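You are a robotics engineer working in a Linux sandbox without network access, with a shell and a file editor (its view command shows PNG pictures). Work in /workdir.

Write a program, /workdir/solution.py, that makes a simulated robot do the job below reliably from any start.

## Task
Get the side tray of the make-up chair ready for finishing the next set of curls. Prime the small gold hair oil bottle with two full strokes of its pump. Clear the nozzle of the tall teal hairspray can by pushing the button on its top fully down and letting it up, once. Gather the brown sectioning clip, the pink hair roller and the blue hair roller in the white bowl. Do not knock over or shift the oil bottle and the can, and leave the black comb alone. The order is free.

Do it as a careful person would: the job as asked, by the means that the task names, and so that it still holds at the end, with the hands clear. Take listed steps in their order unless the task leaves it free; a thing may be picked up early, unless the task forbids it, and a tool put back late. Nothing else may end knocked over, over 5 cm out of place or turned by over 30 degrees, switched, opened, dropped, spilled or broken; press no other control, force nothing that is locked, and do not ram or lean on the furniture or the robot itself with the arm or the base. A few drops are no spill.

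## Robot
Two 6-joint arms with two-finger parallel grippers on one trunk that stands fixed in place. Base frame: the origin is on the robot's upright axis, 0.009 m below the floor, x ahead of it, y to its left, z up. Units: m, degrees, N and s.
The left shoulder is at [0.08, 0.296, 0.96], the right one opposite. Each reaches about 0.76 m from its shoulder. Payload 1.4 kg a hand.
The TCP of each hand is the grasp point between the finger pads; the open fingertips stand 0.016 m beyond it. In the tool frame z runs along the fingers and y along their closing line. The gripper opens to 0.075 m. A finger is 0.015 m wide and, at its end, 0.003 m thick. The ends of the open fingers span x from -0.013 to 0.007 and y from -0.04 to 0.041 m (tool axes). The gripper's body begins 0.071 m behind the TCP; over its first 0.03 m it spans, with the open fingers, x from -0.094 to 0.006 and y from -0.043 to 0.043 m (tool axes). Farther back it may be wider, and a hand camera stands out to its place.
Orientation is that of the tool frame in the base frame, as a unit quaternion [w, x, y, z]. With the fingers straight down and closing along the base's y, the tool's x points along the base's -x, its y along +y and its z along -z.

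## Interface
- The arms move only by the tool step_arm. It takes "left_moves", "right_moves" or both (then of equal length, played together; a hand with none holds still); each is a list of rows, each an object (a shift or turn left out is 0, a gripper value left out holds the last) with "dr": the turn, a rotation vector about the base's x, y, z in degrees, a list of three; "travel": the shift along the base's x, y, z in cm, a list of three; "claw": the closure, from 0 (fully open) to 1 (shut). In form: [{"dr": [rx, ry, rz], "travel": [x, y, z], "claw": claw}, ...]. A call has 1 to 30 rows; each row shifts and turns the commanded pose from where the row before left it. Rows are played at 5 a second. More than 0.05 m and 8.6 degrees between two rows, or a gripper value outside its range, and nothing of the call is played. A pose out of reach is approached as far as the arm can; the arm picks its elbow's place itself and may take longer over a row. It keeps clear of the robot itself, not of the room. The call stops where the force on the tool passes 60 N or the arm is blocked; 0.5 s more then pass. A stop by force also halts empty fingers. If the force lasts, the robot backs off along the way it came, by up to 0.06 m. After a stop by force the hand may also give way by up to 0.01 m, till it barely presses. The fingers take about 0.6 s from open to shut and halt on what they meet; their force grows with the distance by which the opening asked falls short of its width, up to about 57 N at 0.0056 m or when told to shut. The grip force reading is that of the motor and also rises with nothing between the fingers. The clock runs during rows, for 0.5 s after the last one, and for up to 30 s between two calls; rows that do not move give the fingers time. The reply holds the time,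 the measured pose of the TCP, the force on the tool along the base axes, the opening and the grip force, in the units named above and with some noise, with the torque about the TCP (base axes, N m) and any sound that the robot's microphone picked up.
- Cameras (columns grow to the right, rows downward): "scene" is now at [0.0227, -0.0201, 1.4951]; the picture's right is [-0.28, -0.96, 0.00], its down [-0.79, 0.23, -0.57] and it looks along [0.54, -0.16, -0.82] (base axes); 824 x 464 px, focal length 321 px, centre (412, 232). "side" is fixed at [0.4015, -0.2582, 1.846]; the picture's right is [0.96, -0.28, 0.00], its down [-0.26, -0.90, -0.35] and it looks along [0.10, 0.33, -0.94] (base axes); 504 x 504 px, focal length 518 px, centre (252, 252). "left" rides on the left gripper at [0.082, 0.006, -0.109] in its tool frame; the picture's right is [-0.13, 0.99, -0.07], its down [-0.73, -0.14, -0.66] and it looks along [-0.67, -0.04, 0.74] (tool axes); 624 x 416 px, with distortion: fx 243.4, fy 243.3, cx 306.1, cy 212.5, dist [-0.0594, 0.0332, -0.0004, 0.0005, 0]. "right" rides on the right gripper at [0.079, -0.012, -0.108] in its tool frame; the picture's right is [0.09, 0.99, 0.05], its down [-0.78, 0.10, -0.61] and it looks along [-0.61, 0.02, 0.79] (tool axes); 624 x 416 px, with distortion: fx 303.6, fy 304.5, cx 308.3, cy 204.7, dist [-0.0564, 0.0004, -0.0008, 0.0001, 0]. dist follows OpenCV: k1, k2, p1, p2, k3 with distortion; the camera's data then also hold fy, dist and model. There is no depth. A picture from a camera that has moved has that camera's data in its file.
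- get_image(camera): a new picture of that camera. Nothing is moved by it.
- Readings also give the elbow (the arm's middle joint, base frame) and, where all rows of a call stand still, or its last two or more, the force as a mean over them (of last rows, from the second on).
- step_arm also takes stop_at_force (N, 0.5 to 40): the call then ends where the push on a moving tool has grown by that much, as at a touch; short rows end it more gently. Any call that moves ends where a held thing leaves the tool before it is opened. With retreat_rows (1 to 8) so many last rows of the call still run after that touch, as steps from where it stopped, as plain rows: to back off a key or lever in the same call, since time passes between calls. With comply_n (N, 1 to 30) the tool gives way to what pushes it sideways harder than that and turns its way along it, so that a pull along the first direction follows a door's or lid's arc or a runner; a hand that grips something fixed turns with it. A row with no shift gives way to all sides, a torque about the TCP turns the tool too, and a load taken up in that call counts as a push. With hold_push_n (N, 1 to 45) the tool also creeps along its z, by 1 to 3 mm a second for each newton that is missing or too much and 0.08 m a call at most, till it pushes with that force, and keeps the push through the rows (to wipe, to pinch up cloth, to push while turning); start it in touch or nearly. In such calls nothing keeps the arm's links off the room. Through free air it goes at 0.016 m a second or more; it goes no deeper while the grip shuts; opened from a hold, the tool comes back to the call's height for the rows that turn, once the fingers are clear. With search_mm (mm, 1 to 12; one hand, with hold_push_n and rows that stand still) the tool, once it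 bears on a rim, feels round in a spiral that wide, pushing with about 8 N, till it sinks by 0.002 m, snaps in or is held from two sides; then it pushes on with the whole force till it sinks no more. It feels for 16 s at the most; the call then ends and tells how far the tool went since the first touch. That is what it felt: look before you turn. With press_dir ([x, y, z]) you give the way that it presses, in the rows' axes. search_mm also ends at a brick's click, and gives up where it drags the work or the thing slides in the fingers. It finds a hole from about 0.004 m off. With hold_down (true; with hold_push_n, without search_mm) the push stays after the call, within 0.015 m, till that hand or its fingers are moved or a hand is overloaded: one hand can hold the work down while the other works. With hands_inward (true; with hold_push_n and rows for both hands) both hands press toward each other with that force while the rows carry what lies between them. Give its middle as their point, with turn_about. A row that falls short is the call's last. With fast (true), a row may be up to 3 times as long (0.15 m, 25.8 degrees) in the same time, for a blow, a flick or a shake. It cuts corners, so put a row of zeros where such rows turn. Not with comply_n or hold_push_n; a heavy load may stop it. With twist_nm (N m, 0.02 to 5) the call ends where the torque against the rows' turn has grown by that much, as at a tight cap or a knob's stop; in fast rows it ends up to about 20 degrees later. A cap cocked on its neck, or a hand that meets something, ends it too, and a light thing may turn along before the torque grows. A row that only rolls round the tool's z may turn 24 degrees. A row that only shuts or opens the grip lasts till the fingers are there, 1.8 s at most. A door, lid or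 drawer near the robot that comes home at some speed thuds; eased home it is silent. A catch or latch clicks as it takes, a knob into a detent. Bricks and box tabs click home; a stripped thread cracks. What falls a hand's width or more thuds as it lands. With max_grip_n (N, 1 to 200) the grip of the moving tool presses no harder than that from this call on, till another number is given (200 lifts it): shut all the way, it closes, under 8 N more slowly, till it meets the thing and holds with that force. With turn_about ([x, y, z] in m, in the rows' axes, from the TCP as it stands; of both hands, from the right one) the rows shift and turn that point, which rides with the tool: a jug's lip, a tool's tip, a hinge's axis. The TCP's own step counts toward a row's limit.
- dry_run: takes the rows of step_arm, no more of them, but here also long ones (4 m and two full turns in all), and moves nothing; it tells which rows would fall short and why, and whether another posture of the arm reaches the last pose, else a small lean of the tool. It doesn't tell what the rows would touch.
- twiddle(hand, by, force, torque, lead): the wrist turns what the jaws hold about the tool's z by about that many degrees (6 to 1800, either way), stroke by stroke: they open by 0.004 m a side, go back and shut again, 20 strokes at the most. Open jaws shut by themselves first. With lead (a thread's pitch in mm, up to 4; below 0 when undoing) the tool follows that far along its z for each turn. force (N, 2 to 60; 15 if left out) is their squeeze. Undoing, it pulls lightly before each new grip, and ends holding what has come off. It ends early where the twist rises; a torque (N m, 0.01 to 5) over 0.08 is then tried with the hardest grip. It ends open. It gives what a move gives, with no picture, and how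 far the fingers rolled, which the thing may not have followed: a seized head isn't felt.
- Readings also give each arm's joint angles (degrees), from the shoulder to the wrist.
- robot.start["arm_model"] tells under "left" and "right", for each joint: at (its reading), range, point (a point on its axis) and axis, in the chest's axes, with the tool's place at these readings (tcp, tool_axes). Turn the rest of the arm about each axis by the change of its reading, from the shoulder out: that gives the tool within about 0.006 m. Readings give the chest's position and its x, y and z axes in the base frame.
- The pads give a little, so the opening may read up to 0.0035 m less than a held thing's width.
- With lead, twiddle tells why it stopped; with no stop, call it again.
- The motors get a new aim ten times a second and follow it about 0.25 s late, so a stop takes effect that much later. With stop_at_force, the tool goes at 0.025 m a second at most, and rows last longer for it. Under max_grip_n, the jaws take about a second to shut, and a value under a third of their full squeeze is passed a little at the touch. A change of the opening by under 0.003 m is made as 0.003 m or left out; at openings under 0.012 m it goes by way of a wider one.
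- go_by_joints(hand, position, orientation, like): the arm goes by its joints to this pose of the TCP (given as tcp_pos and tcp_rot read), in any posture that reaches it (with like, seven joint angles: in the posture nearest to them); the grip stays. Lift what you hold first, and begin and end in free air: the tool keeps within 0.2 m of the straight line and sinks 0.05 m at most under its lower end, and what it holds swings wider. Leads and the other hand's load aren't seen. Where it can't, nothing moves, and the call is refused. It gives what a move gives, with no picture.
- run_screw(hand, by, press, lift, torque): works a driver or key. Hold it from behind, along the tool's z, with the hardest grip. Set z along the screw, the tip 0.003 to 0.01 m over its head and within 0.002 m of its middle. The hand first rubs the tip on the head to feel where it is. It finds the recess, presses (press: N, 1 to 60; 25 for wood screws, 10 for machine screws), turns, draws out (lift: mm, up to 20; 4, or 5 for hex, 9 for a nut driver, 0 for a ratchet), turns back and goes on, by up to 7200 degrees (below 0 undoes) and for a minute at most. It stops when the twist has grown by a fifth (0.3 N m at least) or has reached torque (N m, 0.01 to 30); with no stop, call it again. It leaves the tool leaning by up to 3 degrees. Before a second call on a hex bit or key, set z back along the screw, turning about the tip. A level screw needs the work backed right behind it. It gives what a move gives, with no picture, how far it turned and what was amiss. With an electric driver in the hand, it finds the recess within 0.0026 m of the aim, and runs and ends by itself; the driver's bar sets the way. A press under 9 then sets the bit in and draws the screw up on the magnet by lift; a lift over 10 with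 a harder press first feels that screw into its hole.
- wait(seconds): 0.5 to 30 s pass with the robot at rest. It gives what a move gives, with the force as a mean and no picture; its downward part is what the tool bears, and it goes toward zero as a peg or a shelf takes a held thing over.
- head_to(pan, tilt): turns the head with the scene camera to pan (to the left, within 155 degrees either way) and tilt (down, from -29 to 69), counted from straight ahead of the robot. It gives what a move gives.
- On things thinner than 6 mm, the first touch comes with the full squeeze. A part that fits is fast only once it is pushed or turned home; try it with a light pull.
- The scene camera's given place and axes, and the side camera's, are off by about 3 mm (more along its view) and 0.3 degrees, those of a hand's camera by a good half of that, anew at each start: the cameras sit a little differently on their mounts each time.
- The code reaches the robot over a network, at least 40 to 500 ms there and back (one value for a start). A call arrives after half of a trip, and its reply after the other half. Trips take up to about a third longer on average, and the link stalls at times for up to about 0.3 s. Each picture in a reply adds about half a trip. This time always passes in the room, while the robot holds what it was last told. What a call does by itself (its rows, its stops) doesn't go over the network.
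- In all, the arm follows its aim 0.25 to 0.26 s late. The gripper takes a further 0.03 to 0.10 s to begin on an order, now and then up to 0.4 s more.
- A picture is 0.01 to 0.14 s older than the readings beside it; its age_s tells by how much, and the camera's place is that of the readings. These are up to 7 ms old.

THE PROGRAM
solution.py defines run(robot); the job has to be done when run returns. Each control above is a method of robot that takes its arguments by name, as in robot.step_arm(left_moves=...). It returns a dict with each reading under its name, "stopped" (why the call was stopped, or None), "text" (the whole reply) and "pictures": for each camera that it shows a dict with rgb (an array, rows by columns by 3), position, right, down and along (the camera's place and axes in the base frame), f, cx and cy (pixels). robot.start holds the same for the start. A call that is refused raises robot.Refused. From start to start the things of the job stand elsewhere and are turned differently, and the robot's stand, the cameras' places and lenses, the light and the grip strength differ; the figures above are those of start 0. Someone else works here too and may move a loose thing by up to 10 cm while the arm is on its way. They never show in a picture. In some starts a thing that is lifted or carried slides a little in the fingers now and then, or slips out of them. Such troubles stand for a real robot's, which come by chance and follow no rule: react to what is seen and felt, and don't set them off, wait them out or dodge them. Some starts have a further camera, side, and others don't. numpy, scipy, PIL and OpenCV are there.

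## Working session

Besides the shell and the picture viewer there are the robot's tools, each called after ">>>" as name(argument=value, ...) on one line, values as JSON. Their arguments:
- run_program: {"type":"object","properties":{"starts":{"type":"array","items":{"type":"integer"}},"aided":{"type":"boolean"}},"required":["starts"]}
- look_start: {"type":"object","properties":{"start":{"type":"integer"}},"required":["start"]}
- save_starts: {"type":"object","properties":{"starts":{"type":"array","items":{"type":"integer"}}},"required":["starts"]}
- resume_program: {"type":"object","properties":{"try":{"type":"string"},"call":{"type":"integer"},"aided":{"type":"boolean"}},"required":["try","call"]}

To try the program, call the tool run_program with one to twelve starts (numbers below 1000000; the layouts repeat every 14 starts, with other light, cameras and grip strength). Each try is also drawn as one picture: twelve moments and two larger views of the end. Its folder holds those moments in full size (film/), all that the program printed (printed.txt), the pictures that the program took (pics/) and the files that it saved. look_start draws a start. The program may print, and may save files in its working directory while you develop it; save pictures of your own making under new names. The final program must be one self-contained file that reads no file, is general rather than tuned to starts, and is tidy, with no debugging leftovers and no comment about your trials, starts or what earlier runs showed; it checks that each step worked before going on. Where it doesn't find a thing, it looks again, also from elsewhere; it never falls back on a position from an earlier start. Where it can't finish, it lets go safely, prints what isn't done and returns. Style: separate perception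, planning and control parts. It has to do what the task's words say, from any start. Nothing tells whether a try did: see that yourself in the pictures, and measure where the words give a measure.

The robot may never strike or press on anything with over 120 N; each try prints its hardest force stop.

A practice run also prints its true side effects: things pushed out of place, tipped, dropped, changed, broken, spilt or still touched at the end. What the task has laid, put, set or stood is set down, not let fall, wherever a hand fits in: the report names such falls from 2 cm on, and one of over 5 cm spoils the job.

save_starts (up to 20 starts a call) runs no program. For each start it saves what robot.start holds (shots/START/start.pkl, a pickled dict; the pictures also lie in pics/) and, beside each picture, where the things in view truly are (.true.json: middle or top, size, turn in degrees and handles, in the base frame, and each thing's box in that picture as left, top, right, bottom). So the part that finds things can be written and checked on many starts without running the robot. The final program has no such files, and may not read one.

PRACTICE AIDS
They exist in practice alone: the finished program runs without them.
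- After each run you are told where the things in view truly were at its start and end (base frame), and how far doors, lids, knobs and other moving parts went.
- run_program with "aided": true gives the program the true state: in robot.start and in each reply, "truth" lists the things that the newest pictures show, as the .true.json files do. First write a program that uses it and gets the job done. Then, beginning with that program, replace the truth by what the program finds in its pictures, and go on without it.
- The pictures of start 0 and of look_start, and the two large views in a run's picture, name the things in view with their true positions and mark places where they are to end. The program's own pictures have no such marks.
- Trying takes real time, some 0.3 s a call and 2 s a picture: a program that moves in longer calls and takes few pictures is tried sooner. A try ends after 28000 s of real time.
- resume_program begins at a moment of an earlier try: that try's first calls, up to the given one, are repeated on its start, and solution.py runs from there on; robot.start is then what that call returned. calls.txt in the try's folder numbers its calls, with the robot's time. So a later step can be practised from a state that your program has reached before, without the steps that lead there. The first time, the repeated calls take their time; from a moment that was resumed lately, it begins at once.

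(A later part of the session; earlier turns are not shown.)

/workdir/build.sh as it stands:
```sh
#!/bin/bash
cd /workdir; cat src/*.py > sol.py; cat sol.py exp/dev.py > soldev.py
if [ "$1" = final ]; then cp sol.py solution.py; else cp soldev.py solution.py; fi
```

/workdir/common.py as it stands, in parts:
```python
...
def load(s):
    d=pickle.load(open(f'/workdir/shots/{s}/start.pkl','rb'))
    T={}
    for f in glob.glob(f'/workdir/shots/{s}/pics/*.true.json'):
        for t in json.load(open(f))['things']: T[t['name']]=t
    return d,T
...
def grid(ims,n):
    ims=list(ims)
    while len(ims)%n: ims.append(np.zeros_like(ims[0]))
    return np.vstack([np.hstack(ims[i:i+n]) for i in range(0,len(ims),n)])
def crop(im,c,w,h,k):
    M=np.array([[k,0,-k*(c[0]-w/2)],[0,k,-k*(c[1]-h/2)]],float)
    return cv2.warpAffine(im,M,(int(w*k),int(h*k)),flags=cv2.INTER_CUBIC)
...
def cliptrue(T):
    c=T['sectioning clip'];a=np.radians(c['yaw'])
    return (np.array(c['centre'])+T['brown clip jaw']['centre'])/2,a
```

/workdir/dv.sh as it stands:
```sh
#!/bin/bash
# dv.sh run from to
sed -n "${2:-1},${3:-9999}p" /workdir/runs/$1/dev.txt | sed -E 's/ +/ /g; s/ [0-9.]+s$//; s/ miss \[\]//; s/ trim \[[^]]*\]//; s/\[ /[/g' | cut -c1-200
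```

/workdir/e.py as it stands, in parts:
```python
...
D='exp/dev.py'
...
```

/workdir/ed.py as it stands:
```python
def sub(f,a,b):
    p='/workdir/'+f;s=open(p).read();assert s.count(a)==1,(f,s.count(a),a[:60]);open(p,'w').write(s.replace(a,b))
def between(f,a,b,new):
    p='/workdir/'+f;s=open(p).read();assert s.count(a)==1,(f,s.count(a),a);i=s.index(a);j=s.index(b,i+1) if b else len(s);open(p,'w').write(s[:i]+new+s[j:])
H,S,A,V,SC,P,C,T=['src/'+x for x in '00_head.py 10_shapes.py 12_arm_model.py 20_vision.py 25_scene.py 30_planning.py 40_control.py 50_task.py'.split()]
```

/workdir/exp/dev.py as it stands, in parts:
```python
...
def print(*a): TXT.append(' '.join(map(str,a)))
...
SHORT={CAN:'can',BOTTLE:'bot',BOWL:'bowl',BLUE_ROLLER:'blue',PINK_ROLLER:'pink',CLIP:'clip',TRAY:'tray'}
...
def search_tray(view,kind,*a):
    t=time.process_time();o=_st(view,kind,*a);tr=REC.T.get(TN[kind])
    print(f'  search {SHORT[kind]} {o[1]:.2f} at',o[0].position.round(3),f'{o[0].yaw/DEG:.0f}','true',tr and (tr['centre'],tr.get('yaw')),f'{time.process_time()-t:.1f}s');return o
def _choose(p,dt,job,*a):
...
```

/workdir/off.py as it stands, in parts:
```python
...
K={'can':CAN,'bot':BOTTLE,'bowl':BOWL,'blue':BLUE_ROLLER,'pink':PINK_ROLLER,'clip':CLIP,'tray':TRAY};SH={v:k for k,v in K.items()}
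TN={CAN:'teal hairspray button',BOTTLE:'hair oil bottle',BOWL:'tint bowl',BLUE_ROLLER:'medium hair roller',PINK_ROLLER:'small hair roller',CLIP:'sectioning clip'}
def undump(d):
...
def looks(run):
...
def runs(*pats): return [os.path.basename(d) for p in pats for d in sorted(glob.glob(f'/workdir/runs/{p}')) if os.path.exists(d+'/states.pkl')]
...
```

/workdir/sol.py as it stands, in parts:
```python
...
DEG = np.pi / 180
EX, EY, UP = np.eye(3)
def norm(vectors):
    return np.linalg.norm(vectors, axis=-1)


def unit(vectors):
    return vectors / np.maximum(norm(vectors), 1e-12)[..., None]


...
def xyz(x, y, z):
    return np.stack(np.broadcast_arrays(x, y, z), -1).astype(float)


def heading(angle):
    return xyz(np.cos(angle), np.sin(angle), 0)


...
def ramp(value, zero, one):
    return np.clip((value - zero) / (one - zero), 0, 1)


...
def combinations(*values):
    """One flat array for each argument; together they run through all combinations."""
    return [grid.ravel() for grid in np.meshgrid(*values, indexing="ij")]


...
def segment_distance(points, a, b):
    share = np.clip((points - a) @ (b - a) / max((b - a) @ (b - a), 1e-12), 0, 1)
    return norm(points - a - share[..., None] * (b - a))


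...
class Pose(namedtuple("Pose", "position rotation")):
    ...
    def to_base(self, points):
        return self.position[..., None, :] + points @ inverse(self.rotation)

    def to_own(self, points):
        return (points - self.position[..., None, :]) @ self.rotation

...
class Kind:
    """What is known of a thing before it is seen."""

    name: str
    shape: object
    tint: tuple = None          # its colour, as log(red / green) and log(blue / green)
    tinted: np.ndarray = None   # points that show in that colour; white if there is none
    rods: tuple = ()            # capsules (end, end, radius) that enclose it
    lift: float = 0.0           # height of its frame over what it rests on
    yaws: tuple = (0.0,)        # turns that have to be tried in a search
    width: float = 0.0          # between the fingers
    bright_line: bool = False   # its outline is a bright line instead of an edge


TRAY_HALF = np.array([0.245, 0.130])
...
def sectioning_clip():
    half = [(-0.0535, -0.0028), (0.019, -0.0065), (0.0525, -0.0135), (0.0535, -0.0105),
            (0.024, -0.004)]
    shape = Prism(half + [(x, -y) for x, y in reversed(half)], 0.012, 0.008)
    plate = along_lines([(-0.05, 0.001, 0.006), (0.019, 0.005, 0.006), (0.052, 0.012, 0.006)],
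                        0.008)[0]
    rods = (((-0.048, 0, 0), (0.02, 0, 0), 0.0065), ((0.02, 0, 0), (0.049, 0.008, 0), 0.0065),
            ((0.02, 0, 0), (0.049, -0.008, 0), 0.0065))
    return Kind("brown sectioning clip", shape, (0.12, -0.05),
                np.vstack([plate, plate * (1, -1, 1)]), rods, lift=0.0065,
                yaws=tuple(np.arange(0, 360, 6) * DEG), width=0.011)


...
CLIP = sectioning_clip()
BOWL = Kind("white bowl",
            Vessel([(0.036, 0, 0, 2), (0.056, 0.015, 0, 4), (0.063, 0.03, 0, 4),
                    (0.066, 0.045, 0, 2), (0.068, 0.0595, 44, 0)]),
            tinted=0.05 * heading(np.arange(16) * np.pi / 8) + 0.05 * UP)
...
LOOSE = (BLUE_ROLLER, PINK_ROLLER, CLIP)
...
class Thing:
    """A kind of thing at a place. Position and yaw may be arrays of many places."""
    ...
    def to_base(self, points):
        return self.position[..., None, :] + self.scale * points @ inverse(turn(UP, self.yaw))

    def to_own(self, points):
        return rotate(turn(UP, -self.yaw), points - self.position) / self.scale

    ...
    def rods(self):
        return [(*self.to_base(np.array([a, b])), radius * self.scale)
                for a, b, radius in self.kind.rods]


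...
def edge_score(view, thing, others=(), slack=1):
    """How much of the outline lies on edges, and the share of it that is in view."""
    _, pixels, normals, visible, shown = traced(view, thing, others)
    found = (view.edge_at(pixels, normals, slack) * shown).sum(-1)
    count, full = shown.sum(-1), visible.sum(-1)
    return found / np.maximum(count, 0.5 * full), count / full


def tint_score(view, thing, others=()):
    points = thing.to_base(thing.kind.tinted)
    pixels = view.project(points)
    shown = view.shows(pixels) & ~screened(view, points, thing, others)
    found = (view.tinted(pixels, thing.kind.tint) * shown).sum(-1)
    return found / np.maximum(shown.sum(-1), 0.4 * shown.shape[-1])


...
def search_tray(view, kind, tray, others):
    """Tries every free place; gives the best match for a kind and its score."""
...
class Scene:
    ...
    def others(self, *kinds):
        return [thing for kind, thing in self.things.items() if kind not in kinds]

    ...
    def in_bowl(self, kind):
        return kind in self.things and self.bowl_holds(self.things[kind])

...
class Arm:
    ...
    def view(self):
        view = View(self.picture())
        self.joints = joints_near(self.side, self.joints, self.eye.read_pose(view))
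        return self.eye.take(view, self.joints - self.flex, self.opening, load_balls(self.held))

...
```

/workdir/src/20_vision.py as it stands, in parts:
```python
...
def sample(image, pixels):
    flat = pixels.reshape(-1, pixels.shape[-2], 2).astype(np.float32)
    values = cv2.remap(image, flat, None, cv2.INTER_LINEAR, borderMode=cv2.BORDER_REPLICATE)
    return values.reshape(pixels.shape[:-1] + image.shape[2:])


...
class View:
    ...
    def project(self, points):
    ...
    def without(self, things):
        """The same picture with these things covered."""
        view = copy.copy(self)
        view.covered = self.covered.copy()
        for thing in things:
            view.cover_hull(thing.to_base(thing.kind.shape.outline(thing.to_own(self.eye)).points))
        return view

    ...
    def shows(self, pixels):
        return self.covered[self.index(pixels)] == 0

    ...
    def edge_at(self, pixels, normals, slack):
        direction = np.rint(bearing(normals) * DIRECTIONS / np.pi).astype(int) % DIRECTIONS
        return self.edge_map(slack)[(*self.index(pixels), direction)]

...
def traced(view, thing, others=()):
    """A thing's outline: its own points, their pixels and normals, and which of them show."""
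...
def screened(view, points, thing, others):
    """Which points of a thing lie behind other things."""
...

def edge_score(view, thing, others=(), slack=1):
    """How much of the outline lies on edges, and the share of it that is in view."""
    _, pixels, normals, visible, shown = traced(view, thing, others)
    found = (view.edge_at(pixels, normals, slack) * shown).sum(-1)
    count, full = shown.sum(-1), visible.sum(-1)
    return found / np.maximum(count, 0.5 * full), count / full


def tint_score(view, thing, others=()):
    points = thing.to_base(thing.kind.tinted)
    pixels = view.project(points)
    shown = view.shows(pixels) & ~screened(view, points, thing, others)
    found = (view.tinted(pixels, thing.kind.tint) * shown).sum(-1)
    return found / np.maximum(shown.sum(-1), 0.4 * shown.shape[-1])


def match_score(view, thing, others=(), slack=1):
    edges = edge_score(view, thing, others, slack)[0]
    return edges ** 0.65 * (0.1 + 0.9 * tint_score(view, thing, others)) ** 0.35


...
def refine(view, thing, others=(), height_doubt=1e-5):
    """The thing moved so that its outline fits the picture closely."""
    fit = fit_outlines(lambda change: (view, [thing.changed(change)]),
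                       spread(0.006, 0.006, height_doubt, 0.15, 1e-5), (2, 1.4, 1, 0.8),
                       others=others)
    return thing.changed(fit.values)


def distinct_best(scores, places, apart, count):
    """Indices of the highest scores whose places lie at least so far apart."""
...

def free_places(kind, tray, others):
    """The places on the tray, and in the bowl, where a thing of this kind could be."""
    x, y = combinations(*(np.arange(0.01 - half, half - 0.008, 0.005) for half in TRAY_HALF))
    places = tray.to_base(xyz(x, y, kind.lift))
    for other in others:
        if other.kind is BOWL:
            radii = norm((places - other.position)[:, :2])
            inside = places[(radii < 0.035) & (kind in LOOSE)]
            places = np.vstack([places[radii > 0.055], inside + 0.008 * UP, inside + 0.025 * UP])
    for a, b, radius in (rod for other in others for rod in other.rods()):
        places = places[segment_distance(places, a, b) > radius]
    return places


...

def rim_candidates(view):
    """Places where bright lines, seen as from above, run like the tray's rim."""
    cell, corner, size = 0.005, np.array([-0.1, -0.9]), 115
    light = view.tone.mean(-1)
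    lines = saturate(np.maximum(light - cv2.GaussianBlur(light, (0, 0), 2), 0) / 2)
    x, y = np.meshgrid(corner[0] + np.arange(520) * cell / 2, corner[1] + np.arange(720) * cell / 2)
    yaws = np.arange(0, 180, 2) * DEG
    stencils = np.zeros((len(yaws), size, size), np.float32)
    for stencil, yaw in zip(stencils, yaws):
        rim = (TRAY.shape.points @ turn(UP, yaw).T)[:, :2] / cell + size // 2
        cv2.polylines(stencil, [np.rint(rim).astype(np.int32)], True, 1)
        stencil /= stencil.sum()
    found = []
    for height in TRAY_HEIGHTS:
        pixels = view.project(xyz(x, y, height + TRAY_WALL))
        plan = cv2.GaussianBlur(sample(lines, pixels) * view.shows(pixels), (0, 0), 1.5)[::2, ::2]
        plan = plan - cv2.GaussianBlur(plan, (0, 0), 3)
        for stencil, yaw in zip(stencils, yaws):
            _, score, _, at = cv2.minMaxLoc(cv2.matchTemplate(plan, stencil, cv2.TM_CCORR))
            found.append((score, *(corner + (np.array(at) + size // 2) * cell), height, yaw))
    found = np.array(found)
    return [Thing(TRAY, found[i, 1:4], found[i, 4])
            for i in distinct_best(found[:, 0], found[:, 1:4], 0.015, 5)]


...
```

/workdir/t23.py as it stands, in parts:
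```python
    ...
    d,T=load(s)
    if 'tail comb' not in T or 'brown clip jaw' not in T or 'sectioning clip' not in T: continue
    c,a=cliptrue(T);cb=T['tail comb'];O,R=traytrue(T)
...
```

```bash
cd /workdir && ./dv.sh 027_start17 | grep -v settle | cut -c1-170 | sed -E 's/err \[[^]]*\] \[[^]]*\]//' | sed -n 6,50p; for r in runs/027*; do echo -n "$r "; grep "search" $r/dev.txt | tail -n +6| awk '{printf "%s %s, ",$2,$3}'; echo; done
```

```text
plan left cost 2.14 at [0.542 0.183 0.788] tilt 23 q [-16. 55. 68. 47. -20. -63.]
plan left cost 0.55 at [0.512 0.095 0.932] tilt 21 q [-20. 43. 58. 59. 7. -27.]
 #3 look l t=13  can 0.55/0.4 bot 0.31/0.3 bowl 0.87/1.0 blue 0.94/1.0 pink 0.89/1.0 tray 0.75/0.4 miss ['clip']
 search clip 0.80 at [0.643 0.15 0.772] 70 true ([0.638, 0.147, 0.766], 69.0)
plan left cost 1.96 at [0.542 0.184 0.788] tilt 23 q [-16. 54. 70. 45. -18. -63.]
 #5 look l t=24  blue 0.92/0.8 pink 0.37/0.2 clip 0.87/1.0 tray 0.54/0.3
plan left cost 2.69 at [0.543 0.184 0.788] tilt 23 q [-16. 54. 69. 47. -19. -65.]
 #8 look l t=29  blue 0.90/1.0 pink 0.70/0.4 clip 0.86/0.9 tray 0.47/0.2
 #11 opening 0.000 -> 0.0343 16.0 [0.541, 0.181, 0.776]
plan left cost 1.73 at [0.58 -0.017 0.798] tilt 40 q [-33. 61. 62. 21. -15. -44.]
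 #14 look l t=45  can 0.82/0.5 bowl 0.80/0.4 pink 0.60/0.3 clip 0.77/0.9 tray 0.56/0.3
plan left cost 1.65 at [0.58 -0.018 0.798] tilt 40 q [-34. 61. 62. 20. -16. -44.]
 #22 opening 0.044 -> 0.0444 0.0 [0.577, -0.023, 0.781]
 #24 look l t=62  can 0.58/0.4 bowl 0.89/0.7 pink 0.78/0.4 clip 0.79/0.8 blue 0.74/0.8 tray 0.62/0.3
plan right cost 3.52 at [0.535 0.108 0.794] tilt 42 q [45. 67. 52. 21. 14. -17.]
plan right cost 1.03 at [0.476 0.01 0.905] tilt 33 q [35. 35. 80. 32. 4. 34.]
 #27 look r t=76  can 0.44/0.3 bot 0.79/0.5 bowl 0.85/0.9 pink 0.86/1.0 clip 0.93/1.0 blue 0.75/0.8 tray 0.79/0.4
plan right cost 2.98 at [0.544 0.114 0.792] tilt 40 q [43. 71. 43. 27. 6. -18.]
 #29 look r t=82  pink 0.75/0.4 clip 0.92/1.0 tray 0.75/0.4
plan right cost 3.74 at [0.542 0.114 0.792] tilt 40 q [43. 70. 45. 26. 6. -18.]
 #32 look r t=87  bowl 0.60/0.3 pink 0.14/0.9 clip 0.88/0.7 tray 0.56/0.3 miss ['pink']
gather: the pink hair roller is not where it was
plan right cost 0.89 at [0.481 0.055 0.91 ] tilt 30 q [41. 49. 55. 48. 8. 12.]
 #35 look r t=92  bowl 0.84/0.8 pink 0.16/1.0 clip 0.93/1.0 blue 0.75/0.8 tray 0.97/0.5 miss ['pink']
plan right cost 0.74 at [0.476 0.018 0.91 ] tilt 30 q [40. 43. 63. 48. 17. 29.]
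 #37 look r t=95  can 0.66/0.4 bot 0.78/0.5 bowl 0.85/0.9 pink 0.13/1.0 clip 0.91/0.9 blue 0.72/0.8 tray 0.96/0.5 miss ['pink']
plan right cost 0.78 at [0.469 0.11 0.905] tilt 33 q [44. 51. 54. 43. 8. 39.]
 #39 look r t=98  can 0.23/0.1 bowl 0.94/0.7 pink 0.22/1.0 clip 0.94/1.0 blue 0.69/0.8 tray 0.84/0.4 miss ['pink']
plan right cost 0.83 at [0.486 -0.112 0.91 ] tilt 30 q [26. 28. 89. 35. 10. 16.]
 #41 look r t=101  can 0.26/0.2 bot 0.85/0.5 bowl 0.89/0.9 pink 0.22/1.0 clip 0.88/0.8 blue 0.69/0.6 tray 0.95/0.6 miss ['pink
 search pink 0.92 at [0.575 0.159 0.779] 54 true ([0.574, 0.157, 0.773], 51.0)
plan left cost 3.69 at [0.574 0.16 0.789] tilt 31 q [-19. 56. 68. 39. -25. -71.]
 #45 look l t=114  pink 0.91/0.6 clip 0.87/0.9 tray 0.58/0.3
plan left cost 3.70 at [0.576 0.163 0.789] tilt 31 q [-19. 56. 68. 40. -25. -71.]
 #49 look l t=121  pink 0.89/1.0 clip 0.81/0.9 tray 0.49/0.3
 #53 opening 0.000 -> 0.0271 15.9 [0.574, 0.157, 0.773]
plan left cost 2.72 at [0.577 0.018 0.8 ] tilt 47 q [-37. 64. 56. 27. -34. -25.]
 #56 look l t=137  can 0.25/0.2 bowl 0.93/0.6 clip 0.88/0.9 blue 0.73/0.8 tray 0.54/0.3
plan left cost 2.59 at [0.576 0.018 0.8 ] tilt 47 q [-37. 64. 57. 27. -34. -24.]
 #64 opening 0.036 -> 0.036 0.0 [0.579, 0.014, 0.778]
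 #66 look l t=154  can 0.13/0.2 bowl 0.92/0.8 clip 0.85/1.0 blue 0.65/0.8 pink 0.63/0.7 tray 0.60/0.3
plan left cost 6.31 at [0.639 0.151 0.79 ] tilt 30 q [-11. 69. 43. 51. 28. 101.]
 #68 look l t=162  bowl 0.60/0.3 clip 0.86/0.5 blue 0.42/0.3 pink 0.39/0.2 tray 0.95/0.5
plan left cost 7.28 at [0.639 0.151 0.79 ] tilt 30 q [-11. 68. 45. 48. 28. 101.]
 #74 look l t=172  clip 0.76/1.0 tray 0.77/0.4
runs/027_start17 clip 0.80, pink 0.92, blue 0.66, 
runs/027_start18 clip 0.88, 
runs/027_start19 clip 0.84, 
runs/027_start20 clip 0.89, 
runs/027_start22 clip 0.83, clip 0.56, 
runs/027_start23 clip 0.71, 
runs/027_start25 clip 0.79, clip 0.61, pink 0.82, 
runs/027_start27 clip 0.73, blue 0.89, 
```

```bash
cd /workdir && cat > t32.py <<'E'
from off import *
import sol
from multiprocessing import Pool
kind=K[sys.argv[1]]
def cands(view,kind,tray,others,avoid=None):
    fp=sol.free_places
    if avoid is not None: sol.free_places=lambda *a:(lambda p:p[norm((p-avoid)[:,:2])>.075])(fp(*a))
    try: return search_tray(view,kind,tray,others)
    finally: sol.free_places=fp
def f(r):
    out=[];prev=None
    for i,v,e,s,T,_ in looks(r):
        if prev is not None and norm(v.eye-prev)<.03: continue
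        prev=v.eye
        if TN[kind] not in T or s.in_bowl(kind): continue
        c=np.array(T[TN[kind]]['centre'])
        if kind in LOOSE and c[2]>s.tray.position[2]+.04: continue
        oth=s.others(kind,*s.missing)
        for avoid in (None,c):
            t,sc=cands(v,kind,s.tray,oth,avoid);ok=norm((t.position-c)[:2])<.02
            es,sh=edge_score(v,t,oth);d=v.eye-t.position
            out.append((r,i,ok,sc,es,tint_score(v,t,oth),sh,norm(d),np.arcsin(unit(d)[2])/DEG,s.tray.to_own(t.position),t.position,t.yaw))
            if not ok: break
    return out
R=sum(Pool(2).map(f,runs(*sys.argv[2:])),[]);pickle.dump(R,open(f'v/c_{sys.argv[1]}.pkl','wb'))
fm=lambda x:f'{x[0]} {x[1]} s{x[3]:.2f} e{x[4]:.2f} t{x[5]:.2f} sh{x[6]:.1f} d{x[7]:.2f} el{x[8]:.0f} {x[9].round(2)}'
tr=sorted([x for x in R if x[2]],key=lambda x:x[3]);ph=sorted([x for x in R if not x[2]],key=lambda x:-x[3])
print(len(tr),np.percentile([x[3] for x in tr],[0,5,25,50,100]).round(2),np.percentile([x[4] for x in tr],[0,5,25,50,100]).round(2),len(ph))
for x in tr[:5]: print('T',fm(x))
for x in ph[:12]: print('P',fm(x))
for x in sorted(ph,key=lambda x:-x[4])[:5]: print('Pe',fm(x))
E
time OMP_NUM_THREADS=1 python3 t32.py clip '02[1-7]*'
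```

```text
Still running in the background as job /tmp/bash_jobs.1000/6550ba79d0ef (pid 5959).
```

```bash
cat /tmp/bash_jobs.1000/6550ba79d0ef/std*; grep -h "search" /workdir/runs/027_start25/dev.txt | awk '{print $2,$NF}'
```

```text
real	11m29.556s
user	20m1.266s
sys	0m45.344s
96 [0.46 0.54 0.65 0.72 0.93] [0.53 0.57 0.65 0.74 0.9 ] 179
T 026_start2 3 s0.46 e0.84 t0.06 sh1.0 d0.36 el31 [-0.12  0.05  0.01]
T 025_start2 3 s0.47 e0.87 t0.06 sh0.9 d0.37 el31 [-0.11  0.05  0.01]
T 025_start0 123 s0.48 e0.63 t0.21 sh0.5 d0.24 el39 [-0.12  0.02  0.01]
T 027_start23 15 s0.51 e0.57 t0.34 sh1.0 d0.27 el29 [-0.15  0.04  0.01]
T 027_start27 29 s0.53 e0.54 t0.46 sh0.4 d0.23 el42 [-0.12  0.03  0.01]
P 025_start12 104 s0.82 e0.74 t0.99 sh0.5 d0.21 el63 [-0.19  0.06  0.01]
P 027_start25 46 s0.81 e0.76 t0.93 sh0.7 d0.19 el57 [-0.14  0.01  0.01]
P 025_start12 101 s0.80 e0.73 t0.93 sh0.5 d0.25 el67 [-0.18  0.06  0.01]
P 025_start1 63 s0.79 e0.70 t1.00 sh0.6 d0.40 el49 [0.24 0.08 0.01]
P 025_start0 98 s0.78 e0.68 t1.00 sh0.6 d0.19 el43 [-0.12  0.01  0.01]
P 025_start0 134 s0.76 e0.70 t0.89 sh0.5 d0.19 el55 [-0.1  -0.01  0.01]
P 027_start17 27 s0.75 e0.70 t0.82 sh0.5 d0.40 el29 [0.2  0.03 0.01]
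P 025_start0 5 s0.72 e0.67 t0.81 sh0.5 d0.30 el44 [ 0.19 -0.03  0.01]
P 025_start2 270 s0.71 e0.82 t0.50 sh0.5 d0.18 el43 [-0.14  0.06  0.01]
P 025_start0 65 s0.70 e0.60 t0.92 sh0.5 d0.38 el49 [0.15 0.12 0.01]
P 025_start0 51 s0.70 e0.70 t0.68 sh0.5 d0.27 el37 [ 0.21 -0.01  0.01]
P 027_start22 24 s0.70 e0.62 t0.85 sh0.8 d0.25 el44 [-0.1   0.    0.01]
Pe 025_start2 270 s0.71 e0.82 t0.50 sh0.5 d0.18 el43 [-0.14  0.06  0.01]
Pe 027_start25 46 s0.81 e0.76 t0.93 sh0.7 d0.19 el57 [-0.14  0.01  0.01]
Pe 025_start12 104 s0.82 e0.74 t0.99 sh0.5 d0.21 el63 [-0.19  0.06  0.01]
Pe 025_start1 115 s0.61 e0.73 t0.38 sh0.5 d0.30 el37 [0.01 0.11 0.01]
Pe 025_start12 101 s0.80 e0.73 t0.93 sh0.5 d0.25 el67 [-0.18  0.06  0.01]
can 0.5s
bot 0.4s
bowl 0.3s
blue 1.6s
pink 1.6s
clip 5.3s
clip 5.0s
pink 1.6s
```

```bash
cd /workdir && python3 - <<'E'
from ed import *
between(V,"def edge_score(","def tint_score(",'''def edge_score(view, thing, others=(), slack=1, least_share=0.5):
    """How much of the outline lies on edges, and the share of it that is in view."""
    _, pixels, normals, visible, shown = traced(view, thing, others)
    found = (view.edge_at(pixels, normals, slack) * shown).sum(-1)
    count, full = shown.sum(-1), visible.sum(-1)
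    return found / np.maximum(count, least_share * full), count / full


''')
between(V,"def match_score(","Fit = ",'''def match_score(view, thing, others=(), slack=1, least_share=0.5):
    edges = edge_score(view, thing, others, slack, least_share)[0]
    return edges ** 0.65 * (0.1 + 0.9 * tint_score(view, thing, others)) ** 0.35


''')
between(V,"def free_places(","def rim_candidates(",'''def free_poses(kind, tray, others):
    """The places on the tray and in the bowl where a thing could be, each with a yaw."""
    x, y = combinations(*(np.arange(0.01 - half, half - 0.008, 0.005) for half in TRAY_HALF))
    places = tray.to_base(xyz(x, y, kind.lift))
    for other in others:
        if other.kind is BOWL:
            radii = norm((places - other.position)[:, :2])
            inside = places[(radii < 0.035) & (kind in LOOSE)]
            places = np.vstack([places[radii > 0.055], inside + 0.008 * UP, inside + 0.025 * UP])
    for a, b, radius in (rod for other in others for rod in other.rods()):
        places = places[segment_distance(places, a, b) > radius]
    index, yaws = combinations(np.arange(len(places)), kind.yaws)
    ends = np.array([(0, 0, 0), *(end for rod in kind.rods for end in rod[:2])])
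    ends = tray.to_own(Thing(kind, places[index], yaws).to_base(ends))
    within = (np.abs(ends[..., :2]) < TRAY_HALF - 0.004).all((1, 2))
    return places[index[within]], yaws[within]


def search_tray(view, kind, tray, others, near=None):
    """Tries every free pose, or those near a place; gives the best match and its score."""
    places, yaws = free_poses(kind, tray, others)
    rest = view.without([other for other in others if other.kind is not BOWL])
    worthwhile = np.full(len(places), True) if near is None else norm(places - near) < 0.04
    if kind is CLIP:
        worthwhile &= view.shows(view.project(places))
    if not worthwhile.any():
        return None, 0.0
    places, yaws = places[worthwhile], yaws[worthwhile]
    slack = int(np.clip(round(0.0025 * view.focal[0] / (view.eye[2] - tray.position[2])), 1, 4))
    scores = np.concatenate([
        match_score(rest, Thing(kind, places[batch], yaws[batch]), (), slack, kind.telling_share)
        for batch in np.array_split(np.arange(len(yaws)), len(yaws) // 5000 + 1)])
    poses = np.hstack([places, 0.02 * heading(yaws)])
    raised = places[:, 2] > tray.position[2] + kind.lift + 0.002
    found = [refine(view, Thing(kind, places[i], yaws[i]), others, 0.006 if raised[i] else 1e-5)
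             for i in distinct_best(scores, poses, 0.009, 8)]
    scores = [match_score(view, thing, others, 1, kind.telling_share) for thing in found]
    return found[int(np.argmax(scores))], max(scores)


''')
sub(S,"    bright_line: bool","    telling_share: float = 0.5  # so much of its outline has to show to tell it from others\n    bright_line: bool")
sub(S,"width=0.011)","width=0.011, telling_share=0.85)")
sub('t32.py',"""    fp=sol.free_places
    if avoid is not None: sol.free_places=lambda *a:(lambda p:p[norm((p-avoid)[:,:2])>.075])(fp(*a))""","""    fp=sol.free_poses
    if avoid is not None: sol.free_poses=lambda *a:(lambda p:[x[norm((p[0]-avoid)[:,:2])>.075] for x in p])(fp(*a))""")
sub('t32.py',"sol.free_places=fp","sol.free_poses=fp")
sub('t32.py',"oth,avoid);ok=","oth,avoid)\n            if t is None: break\n            ok=")
sub('exp/dev.py',"    print(f'  search {SHORT","    if o[0] is not None: print(f'  search {SHORT")
E
./build.sh; time OMP_NUM_THREADS=1 python3 t32.py clip '02[5-7]*'
```

```text
93 [0.37 0.49 0.64 0.7  0.91] [0.49 0.57 0.66 0.74 0.89] 157
T 027_start27 15 s0.37 e0.51 t0.52 sh0.4 d0.28 el45 [-0.11  0.02  0.01]
T 027_start19 26 s0.45 e0.53 t0.87 sh0.5 d0.20 el60 [-0.14  0.01  0.01]
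T 025_start2 302 s0.45 e0.73 t0.26 sh0.6 d0.21 el56 [-0.12  0.06  0.01]
T 026_start2 3 s0.46 e0.84 t0.06 sh1.0 d0.36 el31 [-0.12  0.05  0.01]
T 025_start2 3 s0.47 e0.87 t0.06 sh0.9 d0.37 el31 [-0.11  0.05  0.01]
P 025_start0 98 s0.71 e0.68 t0.75 sh0.9 d0.26 el29 [-0.1   0.1   0.01]
P 027_start25 46 s0.71 e0.76 t0.93 sh0.7 d0.19 el57 [-0.14  0.01  0.01]
P 025_start0 113 s0.66 e0.68 t0.58 sh1.0 d0.31 el30 [-0.1   0.1   0.01]
P 025_start0 95 s0.65 e0.61 t0.71 sh1.0 d0.31 el34 [-0.11  0.11  0.01]
P 027_start27 8 s0.62 e0.58 t0.81 sh0.8 d0.18 el41 [-0.09  0.01  0.01]
P 025_start1 63 s0.59 e0.44 t1.00 sh0.9 d0.36 el56 [ 0.24 -0.02  0.01]
P 025_start0 134 s0.58 e0.61 t0.47 sh1.0 d0.27 el36 [-0.06  0.1   0.01]
P 025_start0 65 s0.57 e0.45 t0.94 sh0.8 d0.36 el54 [ 0.24 -0.02  0.01]
P 025_start1 107 s0.56 e0.66 t0.36 sh0.9 d0.33 el39 [0.05 0.1  0.01]
P 027_start17 29 s0.56 e0.54 t0.58 sh0.8 d0.29 el28 [-0.1   0.1   0.01]
P 027_start22 27 s0.56 e0.54 t0.55 sh0.9 d0.21 el35 [-0.13 -0.01  0.01]
P 027_start19 24 s0.55 e0.54 t0.56 sh0.8 d0.23 el71 [-0.14 -0.06  0.01]
Pe 025_start2 109 s0.38 e0.77 t0.00 sh0.9 d0.39 el34 [0.06 0.1  0.01]
Pe 027_start25 46 s0.71 e0.76 t0.93 sh0.7 d0.19 el57 [-0.14  0.01  0.01]
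Pe 025_start2 72 s0.37 e0.75 t0.00 sh0.9 d0.39 el34 [0.06 0.1  0.01]
Pe 025_start0 3 s0.52 e0.74 t0.19 sh0.9 d0.40 el39 [-0.05  0.1   0.01]
Pe 026_start2 5 s0.48 e0.72 t0.58 sh0.5 d0.31 el43 [ 0.19 -0.04  0.01]
real	3m39.051s
user	6m44.170s
sys	0m9.418s
```

```bash
cd /workdir && cat > t33.py <<'E'
from off import *
from common import grid
ims=[]
for r in runs('02[5-7]*'):
    best=None
    for i,v,e,s,T,_ in looks(r):
        if 'tail comb' not in T or BOWL in s.missing: continue
        off=s.things[BOWL].position-T['tint bowl']['centre'];c=np.array(T['tail comb']['centre'])+off;c[2]=s.tray.position[2]+.003
        t=Thing(CLIP,c,T['tail comb']['yaw']*DEG)
        x,y=np.meshgrid(np.arange(-.125,.125,.0004),np.arange(.03,-.03,-.0004))
        P=t.to_base(xyz(x,y,0).reshape(-1,3));px=v.project(P);core=np.abs(y.ravel())<.014
        vis=(v.shows(px[core][::50])&~screened(v,P[core][::50],t,s.others(CLIP))).mean();d=v.eye-c
        sc=vis*3+unit(d)[2]-norm(d)
        if best is None or sc>best[0]: best=(sc,sample(v.rgb,px.reshape(*x.shape,2))[:,:,::-1].astype(np.uint8).copy(),i)
    if best:
        im=best[1];cv2.putText(im,f'{r} {best[2]}',(2,12),0,.42,(0,255,255),1)
        for k in range(-12,13,2): cv2.line(im,(int((k*.01+.125)/.0004),144),(int((k*.01+.125)/.0004),150),(0,0,255) if k==0 else (0,255,0))
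        for k in range(-2,3): cv2.line(im,(0,75+k*25),(6,75+k*25),(0,255,0))
        ims.append((best[0],im))
ims.sort(key=lambda a:-a[0])
cv2.imwrite('v/a.png',grid([a[1] for a in ims[:10]],2))
E
OMP_NUM_THREADS=1 python3 t33.py
```

```text
(no output)
```

View /workdir/v/a.png

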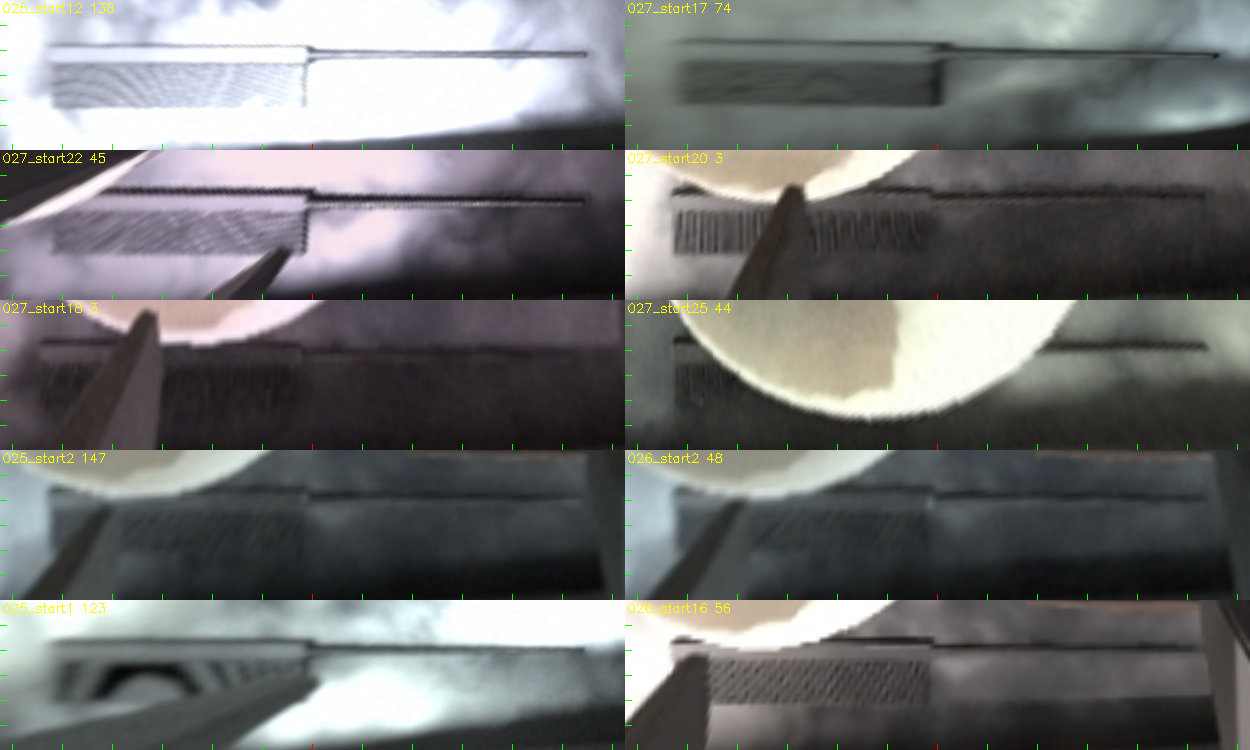

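```bash
cd /workdir && cat > t34.py <<'E'
from off import *
from common import grid,crop
R=pickle.load(open('v/c_clip.pkl','rb'));by={}
for x in R: by.setdefault((x[0],x[1]),[]).append(x)
ims=[];D=[]
for r in sorted({x[0] for x in R}):
    for i,v,e,s,T,_ in looks(r):
        for x in by.get((r,i),[]):
            t=Thing(CLIP,x[10],x[11]);oth=s.others(CLIP,*s.missing)
            if x[6]<.7: continue
            c,a=cliptrue(T) if 'brown clip jaw' in T else (np.array(T['sectioning clip']['centre']),T['sectioning clip']['yaw']*DEG)
            ends=t.to_base(xyz(np.linspace(-.05,.05,11),0,0));ov=(segment_distance(ends*(1,1,0),(c-.055*heading(a))*(1,1,0),(c+.055*heading(a))*(1,1,0))<.014).sum()
            if not x[2] and ov>1: continue
            if x[2] and x[3]<.62 or not x[2] and x[3]>.5:
                cc=v.project(t.position[None])[0];w=.15*v.focal[0]/((t.position-v.eye)@v.axes[:,2])
                im=cv2.resize(crop(v.rgb[:,:,::-1].astype(np.uint8),cc,w,w,200/w),(200,200))
                for p in (traced(v,t,oth)[1][::3]-cc)*200/w+100: cv2.circle(im,tuple(p.astype(int).tolist()),0,(0,255,0))
                cv2.putText(im,f'{"T" if x[2] else "P"} {r[9:]} {i} {x[3]:.2f} e{x[4]:.2f} t{x[5]:.2f}',(2,12),0,.42,(0,255,255),1);ims.append((x[2],-x[3],im))
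            v.edge_maps={};D.append((x,v,t.position,t.yaw,[(SH[o.kind],o.position,o.yaw,o.scale) for o in oth]))
ims.sort(key=lambda a:a[:2]);print(len(ims),len(D))
cv2.imwrite('v/a.png',grid([a[2] for a in ims[:35]],7));pickle.dump(D,open('/tmp/D.pkl','wb'))
E
OMP_NUM_THREADS=1 python3 t34.py
```

```text
39 179
```

View /workdir/v/a.png

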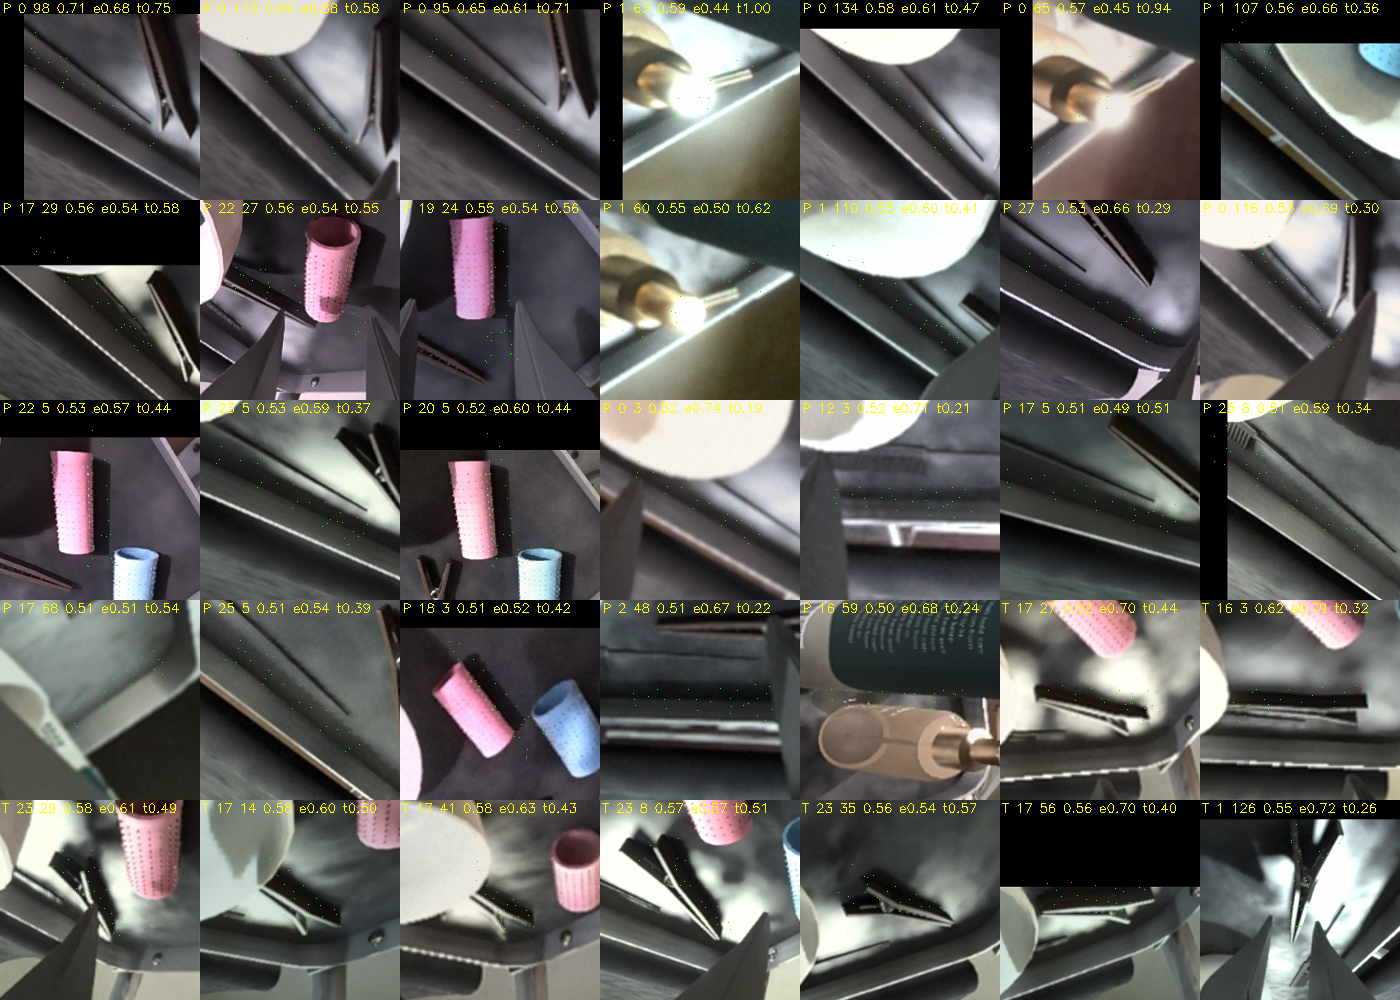

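```bash
cd /workdir && cat > t35.py <<'E'
from off import *
D=pickle.load(open('/tmp/D.pkl','rb'))
xs=np.linspace(-.048,.048,9);w=np.interp(xs,[-.0535,.019,.0525],[.002,.0058,.0125])
rows=[]
for x,v,p,yaw,oth in D:
    t=Thing(CLIP,p,yaw);oth=[Thing(K[o[0]],*o[1:]) for o in oth]
    def B(y,z,im=v.brightness): return sample(im,v.project(t.to_base(xyz(xs,y,z))))
    ins=np.min([B(w,0),B(-w,0),B(0*w,0.002)],0);out=np.minimum(B(w+.011,0),B(-w-.011,0))
    ok=v.shows(v.project(t.to_base(xyz(xs,0,0))))
    rows.append((x[2],x[4],x[5],*[(ramp(out-ins,a,b)*ok).sum()/max(ok.sum(),7) for a,b in((.05,.3),(.1,.5),(.15,.7))],x[3]))
A=np.array(rows,float);T=A[:,0]>0
for j,n in enumerate(['edge','tint','d1','d2','d3','old'],1): print(n,np.percentile(A[T,j],[0,5,25,50]).round(2),np.percentile(A[~T,j],[50,90,97,100]).round(2))
for j in (3,4,5):
  for a,b,c,fl in((.5,.2,.3,.15),(.45,.2,.35,.1),(.5,.25,.25,.1),(.4,.2,.4,.1),(.5,.15,.35,.1)):
    s=A[:,1]**a*(fl+(1-fl)*A[:,2])**b*(.05+.95*A[:,j])**c
    print(j,a,b,c,fl,np.percentile(s[T],[0,5,25,50]).round(2),np.percentile(s[~T],[50,90,97,100]).round(2),D[np.where(T,s,9).argmin()][0][:2],D[np.where(~T,s,0).argmax()][0][:2])
E
OMP_NUM_THREADS=1 python3 t35.py
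```

```text
edge [0.49 0.57 0.65 0.72] [0.54 0.67 0.72 0.77]
tint [0.06 0.32 0.58 0.77] [0.27 0.58 0.74 1.  ]
d1 [0.21 0.47 0.74 0.89] [0.61 1.   1.   1.  ]
d2 [0.15 0.39 0.65 0.83] [0.44 0.86 0.98 1.  ]
d3 [0.12 0.28 0.53 0.73] [0.31 0.75 0.87 1.  ]
old [0.46 0.55 0.65 0.71] [0.45 0.55 0.59 0.71]
3 0.5 0.2 0.3 0.15 [0.48 0.62 0.69 0.75] [0.52 0.61 0.66 0.74] ('027_start17', 56) ('025_start0', 95)
3 0.45 0.2 0.35 0.1 [0.45 0.61 0.7  0.77] [0.51 0.62 0.65 0.75] ('027_start17', 56) ('025_start0', 95)
3 0.5 0.25 0.25 0.1 [0.49 0.6  0.68 0.75] [0.48 0.59 0.61 0.72] ('027_start17', 56) ('025_start0', 95)
3 0.4 0.2 0.4 0.1 [0.43 0.59 0.71 0.78] [0.51 0.63 0.66 0.77] ('027_start17', 56) ('025_start0', 95)
3 0.5 0.15 0.35 0.1 [0.46 0.63 0.71 0.76] [0.53 0.62 0.69 0.75] ('027_start17', 56) ('025_start0', 95)
4 0.5 0.2 0.3 0.15 [0.44 0.6  0.67 0.74] [0.48 0.59 0.62 0.73] ('027_start17', 56) ('025_start0', 95)
4 0.45 0.2 0.35 0.1 [0.41 0.59 0.67 0.75] [0.47 0.58 0.62 0.75] ('027_start17', 56) ('025_start0', 95)
4 0.5 0.25 0.25 0.1 [0.45 0.59 0.67 0.74] [0.46 0.55 0.6  0.72] ('027_start17', 56) ('025_start0', 95)
4 0.4 0.2 0.4 0.1 [0.38 0.58 0.68 0.75] [0.48 0.59 0.62 0.76] ('027_start17', 56) ('025_start0', 95)
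4 0.5 0.15 0.35 0.1 [0.42 0.59 0.67 0.74] [0.48 0.6  0.63 0.74] ('027_start17', 56) ('025_start0', 95)
5 0.5 0.2 0.3 0.15 [0.42 0.55 0.66 0.72] [0.44 0.56 0.6  0.68] ('027_start17', 56) ('025_start0', 95)
5 0.45 0.2 0.35 0.1 [0.38 0.53 0.65 0.72] [0.42 0.56 0.6  0.68] ('027_start17', 56) ('025_start0', 95)
5 0.5 0.25 0.25 0.1 [0.44 0.55 0.65 0.71] [0.43 0.54 0.59 0.67] ('027_start17', 56) ('025_start0', 95)
5 0.4 0.2 0.4 0.1 [0.36 0.51 0.64 0.72] [0.41 0.57 0.61 0.69] ('027_start17', 56) ('025_start0', 95)
5 0.5 0.15 0.35 0.1 [0.39 0.53 0.65 0.72] [0.42 0.57 0.62 0.68] ('027_start17', 56) ('025_start0', 95)
```

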